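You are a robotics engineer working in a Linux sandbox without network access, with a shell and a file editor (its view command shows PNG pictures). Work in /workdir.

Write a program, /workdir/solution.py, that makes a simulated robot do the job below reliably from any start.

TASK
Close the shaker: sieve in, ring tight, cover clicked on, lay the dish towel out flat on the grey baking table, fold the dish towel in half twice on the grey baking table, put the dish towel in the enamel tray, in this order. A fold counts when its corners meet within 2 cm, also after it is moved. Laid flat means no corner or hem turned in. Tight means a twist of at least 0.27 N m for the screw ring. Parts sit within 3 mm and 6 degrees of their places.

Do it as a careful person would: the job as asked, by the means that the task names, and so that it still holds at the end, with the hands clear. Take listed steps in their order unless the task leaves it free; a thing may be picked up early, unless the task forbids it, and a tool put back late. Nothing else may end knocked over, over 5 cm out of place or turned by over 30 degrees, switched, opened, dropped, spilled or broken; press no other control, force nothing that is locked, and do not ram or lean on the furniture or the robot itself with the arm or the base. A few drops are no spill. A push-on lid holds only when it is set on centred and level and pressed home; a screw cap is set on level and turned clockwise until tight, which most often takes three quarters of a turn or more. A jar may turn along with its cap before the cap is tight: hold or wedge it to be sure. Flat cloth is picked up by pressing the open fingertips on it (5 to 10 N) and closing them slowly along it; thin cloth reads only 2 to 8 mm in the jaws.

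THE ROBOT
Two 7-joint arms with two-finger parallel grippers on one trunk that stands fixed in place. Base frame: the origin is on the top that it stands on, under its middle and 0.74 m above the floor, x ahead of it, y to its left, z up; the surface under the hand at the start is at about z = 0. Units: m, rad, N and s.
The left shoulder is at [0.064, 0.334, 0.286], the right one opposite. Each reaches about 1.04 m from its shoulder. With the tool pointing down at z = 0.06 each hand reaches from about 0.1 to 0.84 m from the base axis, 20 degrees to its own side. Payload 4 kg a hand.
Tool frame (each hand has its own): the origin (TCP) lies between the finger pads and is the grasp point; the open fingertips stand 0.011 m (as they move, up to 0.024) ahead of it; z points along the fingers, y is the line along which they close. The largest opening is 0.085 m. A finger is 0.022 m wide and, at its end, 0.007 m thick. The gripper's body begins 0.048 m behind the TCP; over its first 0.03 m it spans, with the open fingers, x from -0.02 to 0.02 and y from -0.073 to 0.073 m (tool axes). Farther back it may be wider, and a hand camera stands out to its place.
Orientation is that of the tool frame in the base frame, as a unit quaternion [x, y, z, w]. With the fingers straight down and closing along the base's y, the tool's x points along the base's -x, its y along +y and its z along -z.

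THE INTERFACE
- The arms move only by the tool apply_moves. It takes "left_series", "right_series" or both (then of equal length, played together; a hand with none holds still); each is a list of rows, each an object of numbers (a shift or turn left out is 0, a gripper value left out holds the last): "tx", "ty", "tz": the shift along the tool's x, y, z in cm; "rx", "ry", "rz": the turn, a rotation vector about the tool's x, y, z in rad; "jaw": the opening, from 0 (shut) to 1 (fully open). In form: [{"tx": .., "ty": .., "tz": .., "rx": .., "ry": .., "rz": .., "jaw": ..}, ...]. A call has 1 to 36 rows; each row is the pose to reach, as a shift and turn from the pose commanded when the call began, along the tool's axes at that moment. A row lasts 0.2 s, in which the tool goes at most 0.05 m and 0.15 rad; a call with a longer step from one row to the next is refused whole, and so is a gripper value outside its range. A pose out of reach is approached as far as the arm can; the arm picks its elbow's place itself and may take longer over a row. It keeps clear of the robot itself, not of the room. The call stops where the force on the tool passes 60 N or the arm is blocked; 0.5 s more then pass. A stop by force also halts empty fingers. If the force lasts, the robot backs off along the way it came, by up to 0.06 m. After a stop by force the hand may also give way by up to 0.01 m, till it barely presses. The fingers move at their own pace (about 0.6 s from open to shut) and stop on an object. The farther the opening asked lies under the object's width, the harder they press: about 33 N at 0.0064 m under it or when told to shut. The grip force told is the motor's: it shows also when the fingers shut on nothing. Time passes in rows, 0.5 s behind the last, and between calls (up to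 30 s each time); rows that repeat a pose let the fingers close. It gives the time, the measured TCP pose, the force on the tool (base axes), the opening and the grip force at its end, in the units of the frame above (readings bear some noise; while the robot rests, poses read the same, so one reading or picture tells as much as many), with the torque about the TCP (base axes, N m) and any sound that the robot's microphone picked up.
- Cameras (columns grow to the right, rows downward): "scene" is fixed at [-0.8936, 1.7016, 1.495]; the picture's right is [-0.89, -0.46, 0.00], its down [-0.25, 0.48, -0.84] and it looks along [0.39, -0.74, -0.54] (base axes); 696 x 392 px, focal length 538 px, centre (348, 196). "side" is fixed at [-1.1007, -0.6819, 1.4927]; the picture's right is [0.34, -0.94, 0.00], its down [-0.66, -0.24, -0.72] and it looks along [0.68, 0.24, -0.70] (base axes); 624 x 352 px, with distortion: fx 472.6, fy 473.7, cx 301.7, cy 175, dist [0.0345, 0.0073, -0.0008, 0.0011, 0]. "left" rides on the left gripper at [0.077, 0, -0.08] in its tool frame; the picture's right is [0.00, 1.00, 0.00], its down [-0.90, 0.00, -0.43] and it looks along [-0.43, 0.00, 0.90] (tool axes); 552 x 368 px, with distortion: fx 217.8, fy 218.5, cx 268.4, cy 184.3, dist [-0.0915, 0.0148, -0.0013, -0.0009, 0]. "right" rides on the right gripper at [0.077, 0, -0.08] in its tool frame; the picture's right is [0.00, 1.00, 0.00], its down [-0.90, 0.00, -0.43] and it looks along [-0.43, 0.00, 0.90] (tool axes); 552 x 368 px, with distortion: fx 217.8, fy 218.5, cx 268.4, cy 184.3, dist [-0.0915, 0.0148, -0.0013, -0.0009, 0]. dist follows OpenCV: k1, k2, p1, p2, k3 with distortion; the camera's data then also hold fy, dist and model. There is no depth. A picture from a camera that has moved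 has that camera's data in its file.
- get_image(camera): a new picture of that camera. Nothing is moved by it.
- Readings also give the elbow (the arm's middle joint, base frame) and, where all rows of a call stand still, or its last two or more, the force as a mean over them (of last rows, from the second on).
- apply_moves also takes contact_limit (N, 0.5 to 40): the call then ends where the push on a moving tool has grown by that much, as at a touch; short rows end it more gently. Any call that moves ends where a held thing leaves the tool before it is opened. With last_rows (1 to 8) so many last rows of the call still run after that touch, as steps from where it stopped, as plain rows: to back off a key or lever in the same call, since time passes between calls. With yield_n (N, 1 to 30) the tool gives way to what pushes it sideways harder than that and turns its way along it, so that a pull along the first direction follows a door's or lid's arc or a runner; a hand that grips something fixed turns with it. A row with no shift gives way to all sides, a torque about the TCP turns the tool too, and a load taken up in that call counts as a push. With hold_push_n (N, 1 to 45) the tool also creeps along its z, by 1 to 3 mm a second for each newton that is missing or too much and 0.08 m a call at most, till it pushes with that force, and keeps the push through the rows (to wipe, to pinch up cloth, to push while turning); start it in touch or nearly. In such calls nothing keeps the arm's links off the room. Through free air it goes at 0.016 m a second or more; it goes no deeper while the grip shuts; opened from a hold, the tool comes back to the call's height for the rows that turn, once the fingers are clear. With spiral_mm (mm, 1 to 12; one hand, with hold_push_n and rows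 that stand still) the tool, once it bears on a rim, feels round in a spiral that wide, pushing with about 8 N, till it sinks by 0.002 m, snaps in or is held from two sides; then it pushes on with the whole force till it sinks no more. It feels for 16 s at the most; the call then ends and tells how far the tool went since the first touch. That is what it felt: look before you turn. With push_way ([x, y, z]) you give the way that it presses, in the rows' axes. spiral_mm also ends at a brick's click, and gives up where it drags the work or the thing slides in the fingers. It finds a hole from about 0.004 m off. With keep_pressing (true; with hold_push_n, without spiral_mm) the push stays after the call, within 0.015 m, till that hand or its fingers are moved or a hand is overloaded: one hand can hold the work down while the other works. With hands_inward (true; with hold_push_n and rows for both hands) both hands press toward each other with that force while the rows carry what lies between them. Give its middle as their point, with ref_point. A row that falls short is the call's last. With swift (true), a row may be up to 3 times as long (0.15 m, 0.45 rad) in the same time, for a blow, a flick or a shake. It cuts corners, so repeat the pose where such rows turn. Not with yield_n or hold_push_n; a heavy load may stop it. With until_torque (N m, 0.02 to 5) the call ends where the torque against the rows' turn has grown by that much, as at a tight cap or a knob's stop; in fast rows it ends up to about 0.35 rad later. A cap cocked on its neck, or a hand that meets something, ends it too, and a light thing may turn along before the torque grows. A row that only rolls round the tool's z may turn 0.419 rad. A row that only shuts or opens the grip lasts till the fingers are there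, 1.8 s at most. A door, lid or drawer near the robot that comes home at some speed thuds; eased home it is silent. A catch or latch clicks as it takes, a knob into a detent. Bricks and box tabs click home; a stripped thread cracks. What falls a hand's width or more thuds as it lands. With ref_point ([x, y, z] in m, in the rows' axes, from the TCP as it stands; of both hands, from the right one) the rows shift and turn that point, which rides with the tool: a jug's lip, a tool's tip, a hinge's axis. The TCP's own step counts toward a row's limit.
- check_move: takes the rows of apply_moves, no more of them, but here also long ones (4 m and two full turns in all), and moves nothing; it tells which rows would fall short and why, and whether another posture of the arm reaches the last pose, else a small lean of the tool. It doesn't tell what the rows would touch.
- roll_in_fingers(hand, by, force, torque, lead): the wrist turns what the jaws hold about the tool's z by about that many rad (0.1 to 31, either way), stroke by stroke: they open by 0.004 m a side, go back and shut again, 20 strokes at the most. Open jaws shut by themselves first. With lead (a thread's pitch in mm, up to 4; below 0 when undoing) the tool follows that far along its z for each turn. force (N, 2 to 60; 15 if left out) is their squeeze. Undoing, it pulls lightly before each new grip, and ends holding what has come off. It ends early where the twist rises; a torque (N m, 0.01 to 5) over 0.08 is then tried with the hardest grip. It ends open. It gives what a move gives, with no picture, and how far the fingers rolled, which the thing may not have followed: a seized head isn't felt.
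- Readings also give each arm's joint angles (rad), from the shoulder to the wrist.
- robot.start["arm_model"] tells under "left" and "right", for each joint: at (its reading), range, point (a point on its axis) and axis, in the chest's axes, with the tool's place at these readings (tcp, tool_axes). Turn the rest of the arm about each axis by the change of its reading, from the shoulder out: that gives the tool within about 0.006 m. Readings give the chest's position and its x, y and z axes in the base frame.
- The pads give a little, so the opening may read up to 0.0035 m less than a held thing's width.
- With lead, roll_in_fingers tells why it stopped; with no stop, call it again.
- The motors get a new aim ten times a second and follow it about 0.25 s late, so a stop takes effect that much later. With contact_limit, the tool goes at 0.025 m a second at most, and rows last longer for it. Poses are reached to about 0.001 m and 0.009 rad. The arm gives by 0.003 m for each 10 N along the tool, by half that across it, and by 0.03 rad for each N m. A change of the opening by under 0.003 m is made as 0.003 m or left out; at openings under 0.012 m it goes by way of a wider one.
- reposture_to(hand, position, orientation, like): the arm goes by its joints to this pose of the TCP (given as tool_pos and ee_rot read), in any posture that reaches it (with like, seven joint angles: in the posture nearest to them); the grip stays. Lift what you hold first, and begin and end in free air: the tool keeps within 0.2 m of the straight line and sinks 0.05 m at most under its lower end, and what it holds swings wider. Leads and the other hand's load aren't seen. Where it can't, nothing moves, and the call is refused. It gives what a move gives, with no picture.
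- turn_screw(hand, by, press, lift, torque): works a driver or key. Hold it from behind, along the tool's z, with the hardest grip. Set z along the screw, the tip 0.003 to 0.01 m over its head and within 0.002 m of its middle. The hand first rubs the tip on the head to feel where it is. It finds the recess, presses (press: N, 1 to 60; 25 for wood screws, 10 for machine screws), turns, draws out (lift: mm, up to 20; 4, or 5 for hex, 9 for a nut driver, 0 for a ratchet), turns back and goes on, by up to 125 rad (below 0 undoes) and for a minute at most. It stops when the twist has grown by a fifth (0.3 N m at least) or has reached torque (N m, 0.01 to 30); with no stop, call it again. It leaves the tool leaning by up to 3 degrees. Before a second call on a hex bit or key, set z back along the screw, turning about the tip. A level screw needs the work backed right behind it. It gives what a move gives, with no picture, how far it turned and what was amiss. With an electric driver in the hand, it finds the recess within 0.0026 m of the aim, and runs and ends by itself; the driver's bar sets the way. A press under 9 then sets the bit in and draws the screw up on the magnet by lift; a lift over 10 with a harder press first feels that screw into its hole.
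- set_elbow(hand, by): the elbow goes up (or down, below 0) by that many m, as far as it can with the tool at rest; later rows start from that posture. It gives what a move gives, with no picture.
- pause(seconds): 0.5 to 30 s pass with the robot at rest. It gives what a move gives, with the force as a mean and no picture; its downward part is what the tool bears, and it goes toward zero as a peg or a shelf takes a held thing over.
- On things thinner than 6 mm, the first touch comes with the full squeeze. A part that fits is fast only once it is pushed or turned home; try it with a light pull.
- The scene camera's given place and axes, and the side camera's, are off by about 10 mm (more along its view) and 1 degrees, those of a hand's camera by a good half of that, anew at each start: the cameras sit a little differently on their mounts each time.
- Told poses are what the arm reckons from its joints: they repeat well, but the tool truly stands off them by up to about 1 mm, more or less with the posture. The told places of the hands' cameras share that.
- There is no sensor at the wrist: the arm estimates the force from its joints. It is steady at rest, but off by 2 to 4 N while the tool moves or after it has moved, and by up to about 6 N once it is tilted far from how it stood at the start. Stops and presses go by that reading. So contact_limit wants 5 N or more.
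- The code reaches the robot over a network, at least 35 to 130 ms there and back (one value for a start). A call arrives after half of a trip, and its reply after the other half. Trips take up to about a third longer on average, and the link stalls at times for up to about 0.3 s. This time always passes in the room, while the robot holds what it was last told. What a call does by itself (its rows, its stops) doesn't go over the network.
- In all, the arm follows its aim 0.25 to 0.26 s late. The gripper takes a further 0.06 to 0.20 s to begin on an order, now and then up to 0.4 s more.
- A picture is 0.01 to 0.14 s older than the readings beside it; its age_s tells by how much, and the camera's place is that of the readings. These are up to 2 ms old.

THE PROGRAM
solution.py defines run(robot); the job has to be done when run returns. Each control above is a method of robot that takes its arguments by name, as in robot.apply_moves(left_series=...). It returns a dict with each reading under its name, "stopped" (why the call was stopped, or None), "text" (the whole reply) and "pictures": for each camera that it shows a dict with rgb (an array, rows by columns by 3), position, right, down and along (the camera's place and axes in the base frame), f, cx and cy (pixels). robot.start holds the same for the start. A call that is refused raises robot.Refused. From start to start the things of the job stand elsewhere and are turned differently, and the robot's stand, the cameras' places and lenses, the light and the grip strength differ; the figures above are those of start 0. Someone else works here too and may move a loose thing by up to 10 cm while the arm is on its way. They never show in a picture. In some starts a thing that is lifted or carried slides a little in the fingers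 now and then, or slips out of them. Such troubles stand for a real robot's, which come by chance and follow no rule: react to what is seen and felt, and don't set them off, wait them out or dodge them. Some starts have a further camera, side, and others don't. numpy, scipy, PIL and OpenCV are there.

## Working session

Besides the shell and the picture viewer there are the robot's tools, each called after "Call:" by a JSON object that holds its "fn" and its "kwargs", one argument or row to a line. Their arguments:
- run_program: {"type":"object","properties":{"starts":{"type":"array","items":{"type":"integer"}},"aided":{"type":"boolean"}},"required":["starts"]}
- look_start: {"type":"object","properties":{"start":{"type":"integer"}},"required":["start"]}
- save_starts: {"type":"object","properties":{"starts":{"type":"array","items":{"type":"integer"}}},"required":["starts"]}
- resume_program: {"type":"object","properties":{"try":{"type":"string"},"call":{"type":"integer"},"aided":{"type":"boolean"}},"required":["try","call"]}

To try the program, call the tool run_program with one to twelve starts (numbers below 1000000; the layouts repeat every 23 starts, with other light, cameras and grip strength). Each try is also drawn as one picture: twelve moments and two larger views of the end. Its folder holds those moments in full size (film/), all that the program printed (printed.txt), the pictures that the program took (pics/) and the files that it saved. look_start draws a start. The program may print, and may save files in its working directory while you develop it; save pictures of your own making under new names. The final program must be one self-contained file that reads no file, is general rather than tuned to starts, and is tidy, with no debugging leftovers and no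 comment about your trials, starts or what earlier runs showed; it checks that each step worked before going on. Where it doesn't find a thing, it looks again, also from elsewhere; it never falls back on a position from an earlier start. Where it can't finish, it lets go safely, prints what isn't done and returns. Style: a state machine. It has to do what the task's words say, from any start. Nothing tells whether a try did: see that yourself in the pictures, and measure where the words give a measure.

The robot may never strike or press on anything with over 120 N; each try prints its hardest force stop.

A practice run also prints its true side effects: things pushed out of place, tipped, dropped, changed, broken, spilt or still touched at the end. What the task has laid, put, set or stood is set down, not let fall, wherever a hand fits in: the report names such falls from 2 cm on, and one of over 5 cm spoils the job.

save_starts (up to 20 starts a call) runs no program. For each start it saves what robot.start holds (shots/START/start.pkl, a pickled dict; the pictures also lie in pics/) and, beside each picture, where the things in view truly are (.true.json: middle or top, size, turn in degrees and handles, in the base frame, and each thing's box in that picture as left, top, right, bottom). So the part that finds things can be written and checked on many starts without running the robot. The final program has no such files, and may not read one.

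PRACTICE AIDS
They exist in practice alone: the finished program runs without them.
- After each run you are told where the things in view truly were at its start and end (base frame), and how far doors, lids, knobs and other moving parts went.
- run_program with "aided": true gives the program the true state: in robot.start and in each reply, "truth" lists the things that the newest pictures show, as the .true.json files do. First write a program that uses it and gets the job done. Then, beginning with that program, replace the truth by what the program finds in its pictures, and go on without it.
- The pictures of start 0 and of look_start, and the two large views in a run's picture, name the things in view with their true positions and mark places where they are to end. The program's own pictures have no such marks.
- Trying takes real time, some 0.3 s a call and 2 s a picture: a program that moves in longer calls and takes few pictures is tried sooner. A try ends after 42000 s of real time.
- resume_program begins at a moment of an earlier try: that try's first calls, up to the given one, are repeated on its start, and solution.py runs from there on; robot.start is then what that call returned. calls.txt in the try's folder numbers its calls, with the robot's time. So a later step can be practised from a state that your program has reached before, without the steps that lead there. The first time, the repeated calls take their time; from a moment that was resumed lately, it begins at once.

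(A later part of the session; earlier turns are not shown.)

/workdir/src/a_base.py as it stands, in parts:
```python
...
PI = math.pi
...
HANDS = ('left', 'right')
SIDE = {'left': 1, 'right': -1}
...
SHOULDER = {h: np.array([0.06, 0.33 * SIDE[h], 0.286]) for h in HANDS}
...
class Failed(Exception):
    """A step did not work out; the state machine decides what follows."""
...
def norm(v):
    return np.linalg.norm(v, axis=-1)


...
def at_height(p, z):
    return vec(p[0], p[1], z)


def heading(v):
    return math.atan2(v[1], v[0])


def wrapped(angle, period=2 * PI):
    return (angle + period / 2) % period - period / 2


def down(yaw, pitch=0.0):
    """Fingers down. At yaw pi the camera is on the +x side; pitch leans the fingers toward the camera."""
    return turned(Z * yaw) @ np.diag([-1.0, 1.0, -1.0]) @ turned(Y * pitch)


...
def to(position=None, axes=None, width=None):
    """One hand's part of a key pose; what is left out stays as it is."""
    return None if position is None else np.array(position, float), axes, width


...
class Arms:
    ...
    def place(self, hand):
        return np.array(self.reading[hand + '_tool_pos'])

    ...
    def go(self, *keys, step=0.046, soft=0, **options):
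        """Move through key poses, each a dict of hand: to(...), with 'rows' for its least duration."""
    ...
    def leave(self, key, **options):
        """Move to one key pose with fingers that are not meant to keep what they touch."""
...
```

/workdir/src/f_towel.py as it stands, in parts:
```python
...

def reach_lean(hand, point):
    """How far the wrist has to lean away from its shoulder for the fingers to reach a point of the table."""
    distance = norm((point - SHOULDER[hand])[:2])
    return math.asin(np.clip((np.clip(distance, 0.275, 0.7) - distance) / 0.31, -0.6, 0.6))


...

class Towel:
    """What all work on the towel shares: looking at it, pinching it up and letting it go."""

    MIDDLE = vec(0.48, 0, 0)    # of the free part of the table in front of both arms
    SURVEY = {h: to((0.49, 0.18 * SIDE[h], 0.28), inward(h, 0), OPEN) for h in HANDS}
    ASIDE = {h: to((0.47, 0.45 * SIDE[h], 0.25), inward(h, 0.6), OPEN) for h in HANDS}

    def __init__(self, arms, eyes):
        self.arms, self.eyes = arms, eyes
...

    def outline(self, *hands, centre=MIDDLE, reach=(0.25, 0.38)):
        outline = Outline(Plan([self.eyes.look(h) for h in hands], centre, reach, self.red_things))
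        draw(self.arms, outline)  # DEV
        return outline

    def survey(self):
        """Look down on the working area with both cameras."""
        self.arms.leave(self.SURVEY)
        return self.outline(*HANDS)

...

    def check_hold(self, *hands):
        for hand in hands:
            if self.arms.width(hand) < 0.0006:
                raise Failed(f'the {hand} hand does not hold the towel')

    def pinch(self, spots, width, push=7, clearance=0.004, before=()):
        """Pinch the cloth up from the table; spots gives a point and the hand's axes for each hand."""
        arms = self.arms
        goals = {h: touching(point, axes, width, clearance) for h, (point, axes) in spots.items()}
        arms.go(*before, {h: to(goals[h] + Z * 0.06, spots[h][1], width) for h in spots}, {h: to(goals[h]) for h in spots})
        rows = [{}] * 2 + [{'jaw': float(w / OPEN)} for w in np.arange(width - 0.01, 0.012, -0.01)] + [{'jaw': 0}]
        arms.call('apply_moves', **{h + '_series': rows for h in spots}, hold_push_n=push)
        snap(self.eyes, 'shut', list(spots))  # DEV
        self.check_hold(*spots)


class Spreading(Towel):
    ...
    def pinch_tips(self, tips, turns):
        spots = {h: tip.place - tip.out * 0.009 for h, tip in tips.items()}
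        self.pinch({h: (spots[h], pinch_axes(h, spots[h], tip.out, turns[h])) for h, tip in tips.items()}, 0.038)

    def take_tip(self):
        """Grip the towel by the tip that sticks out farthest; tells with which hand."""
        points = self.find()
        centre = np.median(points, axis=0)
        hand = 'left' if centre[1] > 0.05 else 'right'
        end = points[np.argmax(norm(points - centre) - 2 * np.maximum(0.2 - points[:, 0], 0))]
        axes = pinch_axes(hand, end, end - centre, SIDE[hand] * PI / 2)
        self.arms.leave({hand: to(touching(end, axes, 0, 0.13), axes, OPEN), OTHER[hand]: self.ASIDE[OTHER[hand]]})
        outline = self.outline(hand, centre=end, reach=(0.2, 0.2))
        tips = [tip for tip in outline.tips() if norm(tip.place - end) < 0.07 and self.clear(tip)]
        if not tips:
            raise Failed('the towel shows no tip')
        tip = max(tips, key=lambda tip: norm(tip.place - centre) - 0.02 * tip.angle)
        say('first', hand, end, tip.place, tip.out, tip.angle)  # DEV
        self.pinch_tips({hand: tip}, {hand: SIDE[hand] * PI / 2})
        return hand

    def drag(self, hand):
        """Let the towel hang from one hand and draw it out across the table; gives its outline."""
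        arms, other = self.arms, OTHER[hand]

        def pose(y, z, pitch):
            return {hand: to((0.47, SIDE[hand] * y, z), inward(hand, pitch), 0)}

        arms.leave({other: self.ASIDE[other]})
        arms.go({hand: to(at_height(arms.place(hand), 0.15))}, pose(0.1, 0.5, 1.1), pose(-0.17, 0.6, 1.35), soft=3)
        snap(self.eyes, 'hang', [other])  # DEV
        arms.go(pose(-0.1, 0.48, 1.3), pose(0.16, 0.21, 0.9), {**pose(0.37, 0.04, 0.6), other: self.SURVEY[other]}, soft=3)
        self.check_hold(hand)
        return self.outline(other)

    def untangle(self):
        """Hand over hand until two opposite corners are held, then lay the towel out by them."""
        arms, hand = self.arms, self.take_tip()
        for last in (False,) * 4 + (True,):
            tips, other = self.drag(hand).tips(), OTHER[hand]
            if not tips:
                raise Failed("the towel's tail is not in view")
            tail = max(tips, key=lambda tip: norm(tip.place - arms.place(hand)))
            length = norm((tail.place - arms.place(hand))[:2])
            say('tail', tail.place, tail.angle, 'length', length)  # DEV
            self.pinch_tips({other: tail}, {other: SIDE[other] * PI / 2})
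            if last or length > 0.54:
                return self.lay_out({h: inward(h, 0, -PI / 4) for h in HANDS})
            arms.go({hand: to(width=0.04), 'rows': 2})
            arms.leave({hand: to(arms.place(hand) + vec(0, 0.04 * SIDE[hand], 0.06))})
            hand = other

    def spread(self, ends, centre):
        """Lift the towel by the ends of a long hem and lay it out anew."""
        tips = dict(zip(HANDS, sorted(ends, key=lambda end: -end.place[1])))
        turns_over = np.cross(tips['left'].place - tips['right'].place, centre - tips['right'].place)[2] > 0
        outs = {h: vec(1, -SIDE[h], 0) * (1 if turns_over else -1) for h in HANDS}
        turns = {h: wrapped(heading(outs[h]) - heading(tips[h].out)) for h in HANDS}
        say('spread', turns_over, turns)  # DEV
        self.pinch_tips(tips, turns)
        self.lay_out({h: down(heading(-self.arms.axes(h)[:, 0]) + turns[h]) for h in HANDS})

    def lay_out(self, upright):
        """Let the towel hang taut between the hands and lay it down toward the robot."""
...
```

View /workdir/v/a.png

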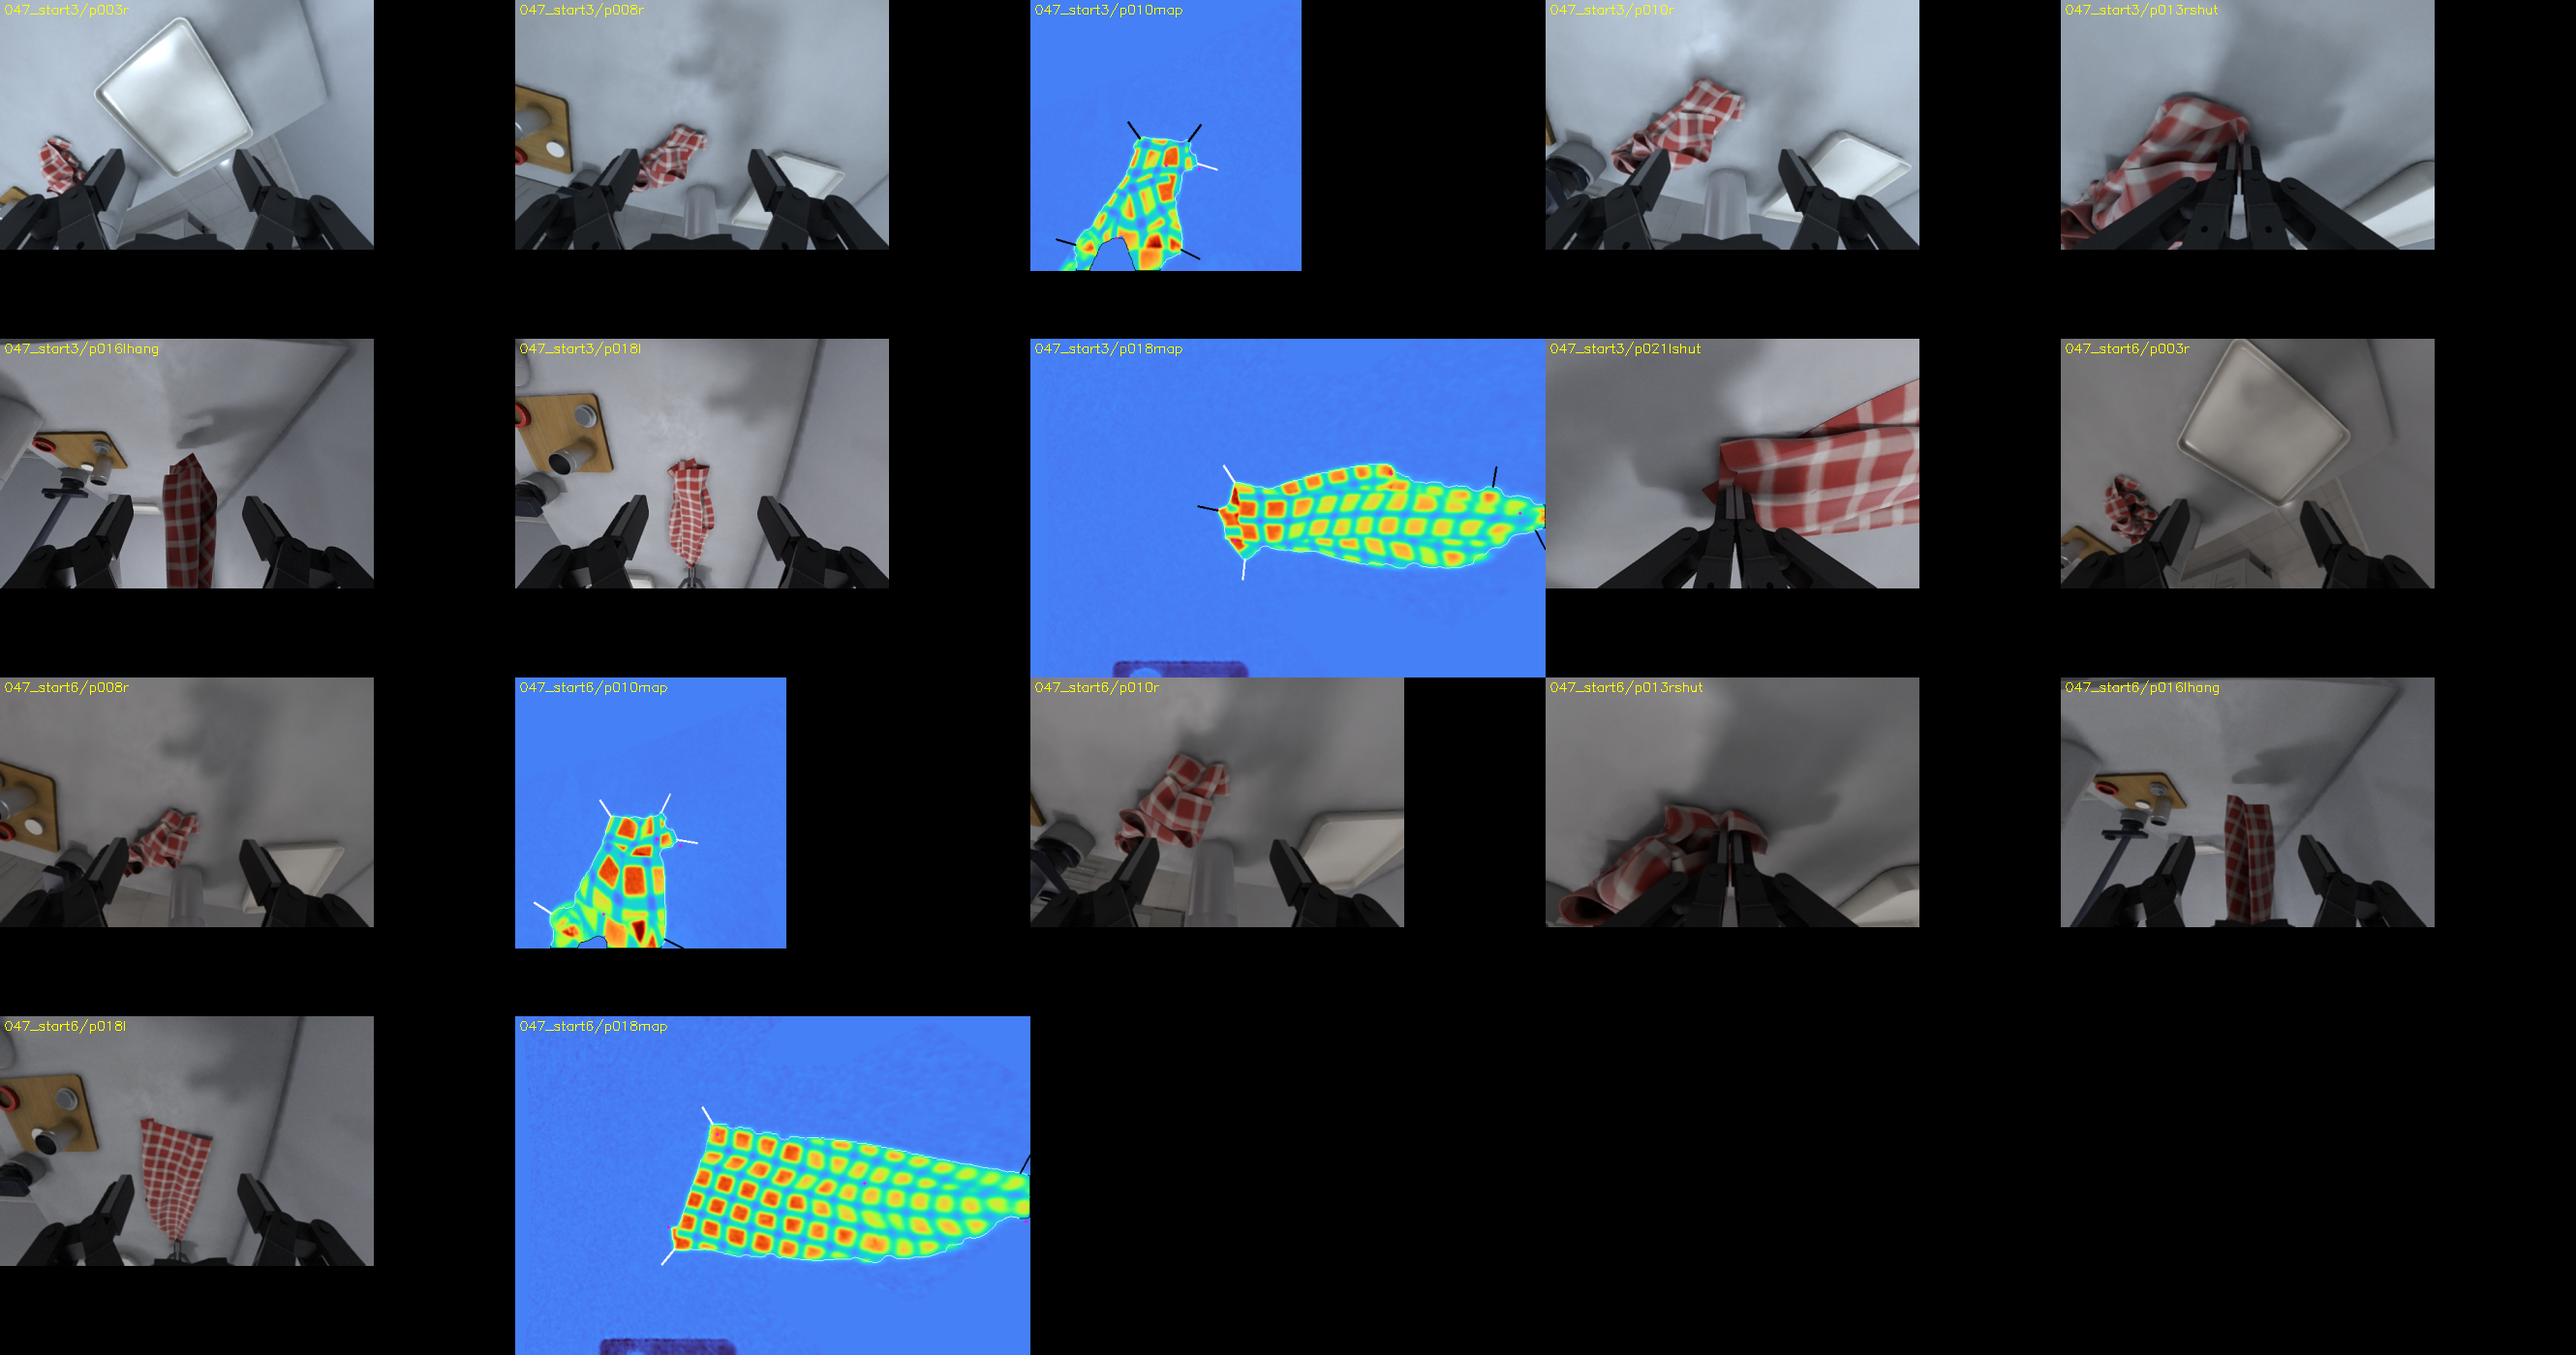

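```bash
cd /workdir; python3 - <<'E'
s=open('src/f_towel.py').read()
a=s.index("def reach_lean"); b=s.index("class Towel:")
s=s[:a]+'''def yaw_of(axes):
    return heading(axes[:, 1]) - PI / 2


def wrist_roll(hand, position, yaw):
    """About how far the last joint of a hand that points down is from the middle of its range."""
    return wrapped(yaw - PI - heading(position - SHOULDER[hand]))


def pinch_axes(hand, point, way, turn=0.0):
    """A hand's axes for a pinch that closes along `way` as nearly as reach allows and can then make that turn."""
    offset, pitch = np.mgrid[-1.5:1.51:0.05, -0.6:0.61:0.025].reshape(2, -1)
    easy = heading(point - SHOULDER[hand]) + PI + 0.4 * SIDE[hand] - turn / 2
    yaw = easy + wrapped(heading(way) + PI / 2 + offset - easy, PI)
    wrist = norm((point - SHOULDER[hand])[:2] + 0.31 * (np.sin(pitch) * [np.cos(yaw), np.sin(yaw)]).T)
    best = np.argmin(offset ** 2 + pitch ** 2 + 100 * np.abs(wrist - np.clip(wrist, 0.275, 0.7)))
    return down(yaw[best], pitch[best])


'''+s[b:]
s=s.replace('''    def outline(self, *hands, centre''','''    def approach(self, key):
        """Move empty hands through free air, turning each wrist the way that it can go."""
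        halfway, far = {}, False
        for hand, (goal, axes, width) in key.items():
            start, now = self.arms.place(hand), self.arms.axes(hand)
            turn = (wrist_roll(hand, goal, yaw_of(axes)) - wrist_roll(hand, start, yaw_of(now))
                    + heading(goal - SHOULDER[hand]) - heading(start - SHOULDER[hand]))
            far |= abs(turn) > 2.8
            halfway[hand] = to(at_height((start + goal) / 2, max(start[2], goal[2])), down(yaw_of(now) + turn / 2), width)
        if far:
            self.arms.leave(halfway)
        self.arms.leave(key)

    def outline(self, *hands, centre''')
s=s.replace("        self.arms.leave(self.SURVEY)\n","        self.approach(self.SURVEY)\n")
s=s.replace("clearance=0.004, before=()):","clearance=0.004):")
s=s.replace("        arms.go(*before, {h: to(goals[h] + Z * 0.06, spots[h][1], width) for h in spots}, {h: to(goals[h]) for h in spots})\n","        self.approach({h: to(goals[h] + Z * 0.06, spots[h][1], width) for h in spots})\n        arms.leave({h: to(goals[h]) for h in spots})\n")
s=s.replace('''        spots = {h: tip.place - tip.out * 0.009 for h, tip in tips.items()}
        self.pinch({h: (spots[h], pinch_axes(h, spots[h], tip.out, turns[h])) for h, tip in tips.items()}, 0.038)
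''','''        """Pinch up tips of the towel; a hand that stays empty tries again farther in."""
        for inset, width in ((0.009, 0.038), (0.022, 0.06)):
            spots = {h: tip.place - tip.out * inset for h, tip in tips.items()}
            self.pinch({h: (spots[h], pinch_axes(h, spots[h], tip.out, turns[h])) for h, tip in tips.items()}, width)
            tips = {h: tip for h, tip in tips.items() if not self.holds(h)}
            if not tips:
                return
            self.arms.go({**{h: to(width=0.03) for h in tips}, 'rows': 2})
            self.arms.leave({h: to(self.arms.place(h) + Z * 0.05) for h in tips})
        raise Failed('the towel could not be pinched up')
''')
s=s.replace('''    def check_hold(self, *hands):
        for hand in hands:
            if self.arms.width(hand) < 0.0006:
''','''    def holds(self, hand):
        return self.arms.width(hand) > 0.0006

    def check_hold(self, *hands):
        for hand in hands:
            if not self.holds(hand):
''')
s=s.replace("list(spots))  # DEV\n        self.check_hold(*spots)\n","list(spots))  # DEV\n")
s=s.replace("end - centre, SIDE[hand] * PI / 2)\n        self.arms.leave(","np.cross(Z, end - SHOULDER[hand]))\n        self.approach(")
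s=s.replace("tip = max(tips, key=lambda tip: norm(tip.place - centre) - 0.02 * tip.angle)","tip = max(tips, key=lambda tip: norm(tip.place - centre) - 0.1 * tip.angle)")
s=s.replace("self.pinch_tips({hand: tip}, {hand: SIDE[hand] * PI / 2})","self.pinch_tips({hand: tip}, {hand: 0})")
s=s.replace("{other: SIDE[other] * PI / 2})","{other: 0})")
s=s.replace("        arms.leave({other: self.ASIDE[other]})\n","        self.approach({other: self.ASIDE[other]})\n")
s=s.replace("pose(0.1, 0.5, 1.1), pose(-0.17, 0.6, 1.35), soft=3)","pose(0.05, 0.5, 1.1), pose(-0.2, 0.62, 1.35),\n                pose(-0.28, 0.62, 1.35), soft=3)")
s=s.replace("arms.go(pose(-0.1, 0.48, 1.3), pose(0.16, 0.21, 0.9), {**pose(0.37, 0.04, 0.6), other: self.SURVEY[other]}, soft=3)","arms.go(pose(-0.17, 0.55, 1.3), pose(0.1, 0.29, 1.0), {**pose(0.34, 0.06, 0.6), other: self.SURVEY[other]},\n                pose(0.4, 0.04, 0.6), soft=3)")
s=s.replace("self.lay_out({h: down(heading(-self.arms.axes(h)[:, 0]) + turns[h]) for h in HANDS})","yaws = {h: yaw_of(self.arms.axes(h)) + turns[h] for h in HANDS}\n        self.lay_out({h: down(yaws[h] + wrapped(SIDE[h] * PI / 4 - yaws[h], PI)) for h in HANDS})")
open('src/f_towel.py','w').write(s)
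E
cat dev/t_tips.py; cat dev/off.py
```

```text
exec(open('/workdir/dev/off.py').read()); exec(open('/workdir/dev/hooks.py').read())
sys.path.insert(0,'/workdir/dev'); from mont import mont
np.set_printoptions(precision=3,suppress=True)
def views(run,ns):
    cams={}; out=[]
    for n in ns:
        f=glob.glob('/workdir/runs/%s/p%03d[lr]*.pkl'%(run,n))[0]; d=pickle.load(open(f,'rb'))
        if 'mount' in d: c=cams.setdefault(d['cam'],Camera()); c.mount,c.grey=d['mount'],d['grey']
        out.append(load(f,cams))
    return out
class A: pass
def show(run,ns,centre=(0.48,0),reach=(0.25,0.38)):
    vs=views(run,ns); t=time.time(); o=Outline(Plan(vs,centre,reach)); print(run,ns,[(t.place[:2].round(3).tolist(),round(t.angle,2)) for t in o.tips()]); h=o.long_hem(); print('time',time.time()-t)
    a=A(); a.truth=list(vs[-1].truth.values()); a.calls=0; os.chdir('/tmp'); draw(a,o); return cv2.imread('/tmp/p000map.png'),o
if __name__=='__main__':
    ims=[show('033_start3',(83,84))[0],show('033_start6',(74,75))[0],show('033_start6',(106,107))[0],show('033_start6',(124,125))[0]]
    for run in ('033_start3','033_start6'):
        n=int(open('/workdir/runs/%s/log.txt'%run).read().split('\nlift')[0].split('\n')[-1].split()[0])
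        ims.append(show(run,(n,),(0.2,-0.2),(0.25,0.25))[0])
    mont(ims,'/workdir/v/m.png',3,0.7)
import sys,glob,pickle,time
src=''.join(open(f).read() for f in sorted(glob.glob('/workdir/src/[a-z]_*.py')))
exec(compile(src,'src','exec'))
_log.append(sys.stdout)
def load(f,cams):
    d=pickle.load(open(f,'rb')); h=d.get('cam') or {'l':'left','r':'right','s':'scene'}[os.path.basename(f)[4]]; L=d['last']
    tool=(np.array(L[h+'_tool_pos']),Rot.from_quat(L[h+'_ee_rot']).as_matrix(),L[h+'_gripper_width']) if h in HANDS else None
    v=View(d,cams.setdefault(h,Camera()),tool); v.truth={t['name']:t for t in d.get('truth') or []}; v.raw=d['rgb']; v.name=os.path.basename(f); v.hand=h
    return v
```

```bash
cd /workdir; ls src dev; wc -l src/*.py; cat src/a_base.py
```

```text
dev:
build.py
e_sight_air.py
f_towel_air.py
f_towel_v1.py
fold_head.py
fold_tail.py
g.sh
geo.py
hooks.py
l.sh
last.sh
lib0.py
lib1.py
lib2.py
mont.py
off.py
state_3.pkl
state_6.pkl
sum.sh
t.py
t1.py
t_const.py
t_parts.py
t_parts2.py
t_plan.py
t_tips.py
top.py
x.sh

src:
a_base.py
b_view.py
c_parts.py
d_shaker.py
e_sight.py
f_towel.py
  277 src/a_base.py
  160 src/b_view.py
  193 src/c_parts.py
  419 src/d_shaker.py
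  139 src/e_sight.py
  206 src/f_towel.py
 1394 total
"""Close a shaker, then lay out, fold and put away a dish towel, with two arms and their hand cameras."""
import collections
import itertools
import math
import os, pickle, time  # DEV

import cv2
import numpy as np
from scipy.ndimage import gaussian_filter1d, minimum_filter1d
from scipy.optimize import least_squares
from scipy.spatial.transform import Rotation as Rot

PI = math.pi
X, Y, Z = np.eye(3)
HANDS = ('left', 'right')
SIDE = {'left': 1, 'right': -1}
OTHER = {'left': 'right', 'right': 'left'}
SHOULDER = {h: np.array([0.06, 0.33 * SIDE[h], 0.286]) for h in HANDS}
OPEN = 0.085                    # widest opening of the jaws
LOOK_DOWN = 0.44                # pitch of a hand whose camera looks straight down
WALL_X, WALL_Y = 0.73, -0.925
CUPBOARD_X, CUPBOARD_Z = 0.405, 0.745
_log = []  # DEV
def say(*a):  # DEV
    if not _log: _log.append(open('log.txt', 'a', buffering=1))  # DEV
    print(*[np.round(x, 4).tolist() if isinstance(x, (np.ndarray, float)) else x for x in a], file=_log[0])  # DEV


class Failed(Exception):
    """A step did not work out; the state machine decides what follows."""


class Parted(Failed):
    """A move ended because something that the fingers touched has left them."""


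# ---------------------------------------------------------------- geometry

def vec(*values):
    return np.array(values, float)


def norm(v):
    return np.linalg.norm(v, axis=-1)


def unit(v):
    return np.asarray(v, float) / np.maximum(norm(v), 1e-12)[..., None]


def turned(rotvec):
    return Rot.from_rotvec(rotvec).as_matrix()


def at_height(p, z):
    return vec(p[0], p[1], z)


def heading(v):
    return math.atan2(v[1], v[0])


def wrapped(angle, period=2 * PI):
    return (angle + period / 2) % period - period / 2


def down(yaw, pitch=0.0):
    """Fingers down. At yaw pi the camera is on the +x side; pitch leans the fingers toward the camera."""
    return turned(Z * yaw) @ np.diag([-1.0, 1.0, -1.0]) @ turned(Y * pitch)


def inward(hand, pitch, swing=0.0):
    """Fingers leaning toward the other arm with the camera beneath; swing points them toward +x."""
    return down(PI + SIDE[hand] * (PI / 2 + swing), -pitch)


def tip_ahead(width):
    """How far the fingertips stand ahead of the TCP at an opening."""
    return 0.011 + 0.013 * (1 - (width / OPEN) ** 2)


def to(position=None, axes=None, width=None):
    """One hand's part of a key pose; what is left out stays as it is."""
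    return None if position is None else np.array(position, float), axes, width


def hand_spheres(position, axes, width):
    """Centres and radii of spheres that stand for the fingers, the gripper, its camera and the wrist."""
    tip, half = tip_ahead(width), width / 2
    finger = [(half + 0.0035, tip - 0.003, 0.003), (half + 0.005, tip - 0.016, 0.005),
              (half + 0.009, tip - 0.034, 0.008), (0.6 * half + 0.036, -0.06, 0.013)]
    balls = [(x * max(0.004, 0.011 - r), y * s, z, r) for y, z, r in finger for x in (-1, 1) for s in (-1, 1)]
    balls += [(0, 0, -0.075, 0.03), (0, 0, -0.11, 0.042), (0, 0, -0.2, 0.05), (0, 0, -0.31, 0.055),
              (0.077, 0, -0.085, 0.025), (0.06, 0, -0.17, 0.04)]
    balls = np.array(balls)
    return position + balls[:, :3] @ axes.T, balls[:, 3]


def room_clearance(position, axes):
    """Distance of a hand's body from the table, the walls and the cupboard."""
    centres, radii = hand_spheres(position, axes, 0.04)
    x, y, z = centres[-10:].T
    cupboard = np.hypot(np.maximum(CUPBOARD_X - x, 0), np.maximum(CUPBOARD_Z - z, 0))
    return (np.min([cupboard, WALL_X - x, y - WALL_Y, z], axis=0) - radii[-10:]).min()


# ---------------------------------------------------------------- motion

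class Chain:
    """Kinematics of one arm, used to choose plain elbow-up postures."""

    def __init__(self, start, hand):
        model, chest = start['arm_model'][hand], np.array(start['chest position'])
        self.at, self.range = np.array(model['at']), np.array(model['range'])
        self.points, self.axes = np.array(model['point']) + chest, unit(model['axis'])
        self.tcp = np.array(model['tcp']) + chest
        self.tool = Rot.from_matrix(np.array(model['tool_axes']).T).as_matrix()

    def forward(self, joints):
        axes, shift = np.eye(3), np.zeros(3)
        for point, step in zip(self.points, turned(self.axes * (joints - self.at)[:, None])):
            shift, axes = shift + axes @ (point - step @ point), axes @ step
        return axes @ self.tcp + shift, axes @ self.tool

    def posture(self, position, axes):
        def misfit(joints):
            p, r = self.forward(joints)
            return np.r_[(p - position) * 10, Rot.from_matrix(r.T @ axes).as_rotvec() * 3,
                         joints * [0, 0.002, 0.02, 0, 0.004, 0, 0.002]]

        low, high = self.range[:, 0] + 0.05, self.range[:, 1] - 0.05
        low[5] = 0.05
        base = heading(position - self.points[0]) * self.axes[0][2]
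        seeds = [np.clip([base, 0.5, 0, 1.6, 0, 1.0, roll], low + 0.01, high - 0.01) for roll in (0, 2, -2)]
        return min((least_squares(misfit, q, bounds=(low, high)) for q in seeds), key=lambda fit: fit.cost).x


class Arms:
    """Moves both hands through key poses given in the base frame, and keeps the newest readings."""

    def __init__(self, robot):
        self.robot, self.reading = robot, robot.start
        self.calls, self.truth = 0, robot.start.get('truth')  # DEV
        if 'arm_model' not in robot.start: robot.start['arm_model'] = pickle.load(open('/workdir/shots/0/start.pkl', 'rb'))['arm_model']; robot.start.setdefault('chest position', [0, 0, 0.2858])  # DEV
        self.chain = {h: Chain(robot.start, h) for h in HANDS}

    def place(self, hand):
        return np.array(self.reading[hand + '_tool_pos'])

    def axes(self, hand):
        return Rot.from_quat(self.reading[hand + '_ee_rot']).as_matrix()

    def width(self, hand):
        return self.reading[hand + '_gripper_width']

    def force(self, hand):
        return np.array(self.reading[hand + '_force'])

    def call(self, control, **arguments):
        t0 = time.time(); self.calls += 1  # DEV
        try:
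            reply = getattr(self.robot, control)(**arguments)
        except self.robot.Refused as refusal:
            say(self.calls, control, 'REFUSED', refusal)  # DEV
            raise Failed(f'{control} was refused: {refusal}') from None
        if 'left_tool_pos' in reply:
            self.reading = reply
            say(self.calls, control[:5], 't=%.1f(%d)' % (reply['time'], time.time() - t0), *['%s %s F%s w%.4f g%d' % (h[0], np.round(self.place(h), 4).tolist(), reply[h + '_force'], self.width(h), reply[h + '_gripper_force']) for h in HANDS if h + '_series' in arguments or arguments.get('hand') == h])  # DEV
            [say('    |', l[:200]) for l in reply['text'].split('\n') if not l.startswith(('time:', 'left_', 'right_', 'chest', 'left joints', 'right joints', 'stops so'))]  # DEV
        if control == 'check_move' and 'short' in reply['text']: say(self.calls, 'check', reply['text'][:150])  # DEV
        if reply.get('truth'): self.truth = reply['truth']  # DEV
        return reply

    def series(self, hand, poses):
        """Rows for apply_moves that lead through these poses."""
        origin, frame = self.place(hand), self.axes(hand)
        rows = []
        for position, axes, width in poses:
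            change = np.r_[frame.T @ (position - origin) * 100, Rot.from_matrix(frame.T @ axes).as_rotvec()]
            rows.append(dict(zip(('tx', 'ty', 'tz', 'rx', 'ry', 'rz'), change.tolist())))
            if width is not None:
                rows[-1]['jaw'] = float(np.clip(width / OPEN, 0, 1))
        return rows

    def path(self, keys, step, soft):
        """One pose per row and hand. Corners are rounded over `soft` rows, else the ends are eased."""
        hands = [h for h in HANDS if any(h in key for key in keys)]
        now = {h: (self.place(h), self.axes(h)) for h in hands}
        poses = {h: [] for h in hands}
        for index, key in enumerate(keys):
            legs, count = {}, key.get('rows', 1)
            for h in hands:
                (p, r), (q, s, width) = now[h], key.get(h, to())
                now[h] = q, s = p if q is None else q, r if s is None else s
                legs[h] = p, r, q - p, Rot.from_matrix(r.T @ s).as_rotvec(), width
                count = max(count, math.ceil(max(norm(q - p) / step, norm(legs[h][3]) / 0.135)))
            shares = [1.0] * count
            if not soft and count >= 3 and index == len(keys) - 1:
                shares[-1:] = [0.7, 0.3]
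            if not soft and count >= 3 and index == 0:
                shares[:1] = [0.3, 0.7]
            for u in np.cumsum(shares) / sum(shares):
                for h, (p, r, shift, turn, width) in legs.items():
                    poses[h].append((p + shift * u, r @ turned(turn * u), width))
        for h in hands if soft else ():
            padded = [(self.place(h), self.axes(h), None)] * (soft - 1) + poses[h] + poses[h][-1:] * (soft - 1)
            windows = [padded[i:i + soft] for i in range(len(padded) - soft + 1)]
            poses[h] = [(np.mean([p for p, _, _ in w], axis=0),
                         Rot.from_matrix([r for _, r, _ in w]).mean().as_matrix(), w[0][2]) for w in windows]
        return poses

    def go(self, *keys, step=0.046, soft=0, **options):
        """Move through key poses, each a dict of hand: to(...), with 'rows' for its least duration."""
        poses = self.path(keys, step, soft)
        for h, rows in poses.items():
            least = min(0.008, room_clearance(self.place(h), self.axes(h)) - 0.002)
            if min(room_clearance(p, r) for p, r, _ in rows) < least:
                raise Failed(f'the {h} hand would come too near the furniture')
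        count = len(next(iter(poses.values())))
        size = math.ceil(count / math.ceil(count / 36))
        for first in range(0, count, size):
            rows = {h + '_series': self.series(h, poses[h][first:first + size]) for h in poses}
            reply = self.call('apply_moves', **rows, **options)
            if 'out of reach' in reply['text']:
                raise Failed('a pose was out of reach')
            if reply['stopped'] and 'as was asked' not in reply['text']:
                raise (Parted if 'left the tool' in reply['text'] else Failed)(reply['stopped'])
            if reply['stopped']:
                break
        return reply

    def move(self, hand, *keys, **options):
        return self.go(*[{hand: key} for key in keys], **options)

    def grip(self, hand, width, rows=2):
        return self.go({hand: to(width=width), 'rows': rows})

    def leave(self, key, **options):
        """Move to one key pose with fingers that are not meant to keep what they touch."""
        for _ in range(3):
            try:
                return self.go(key, **options)
            except Parted:
                pass
        return self.go(key, **options)

    def settle(self, hand, position, axes):
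        """Take out what is left of the arm's following error."""
        if norm((self.place(hand) - position)[:2]) > 0.0005:
            self.go({hand: to(position, axes), 'rows': 2})

    def feel(self, hand, shift, limit=6):
        """Move slowly until the hand or its load touches something; tells whether it did."""
        return bool(self.move(hand, to(self.place(hand) + shift), step=0.004, contact_limit=limit)['stopped'])

    def reaches(self, hand, *keys):
        poses = self.path([{hand: key} for key in keys], 1.0, 0)[hand]
        if min(room_clearance(p, r) for p, r, _ in poses) < 0.008:
            return False
        poses = poses[::-1][::math.ceil(len(poses) / 12)][::-1] if len(poses) > 36 else poses
        return 'fall short' not in self.call('check_move', **{hand + '_series': self.series(hand, poses)})['text']

    def reposture(self, hand, position, axes):
        position = np.array(position, float)
        self.call('reposture_to', hand=hand, position=position.tolist(),
                  orientation=Rot.from_matrix(axes).as_quat().tolist(),
                  like=self.chain[hand].posture(position, axes).tolist())

    def travel(self, hand, position, axes, width=None):
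        """Go through free air: straight if the arm can, else by its joints."""
        if self.reaches(hand, to(position, axes, width)):
            self.move(hand, to(position, axes, width))
        else:
            self.reposture(hand, position, axes)
            if width is not None:
                self.grip(hand, width)
```

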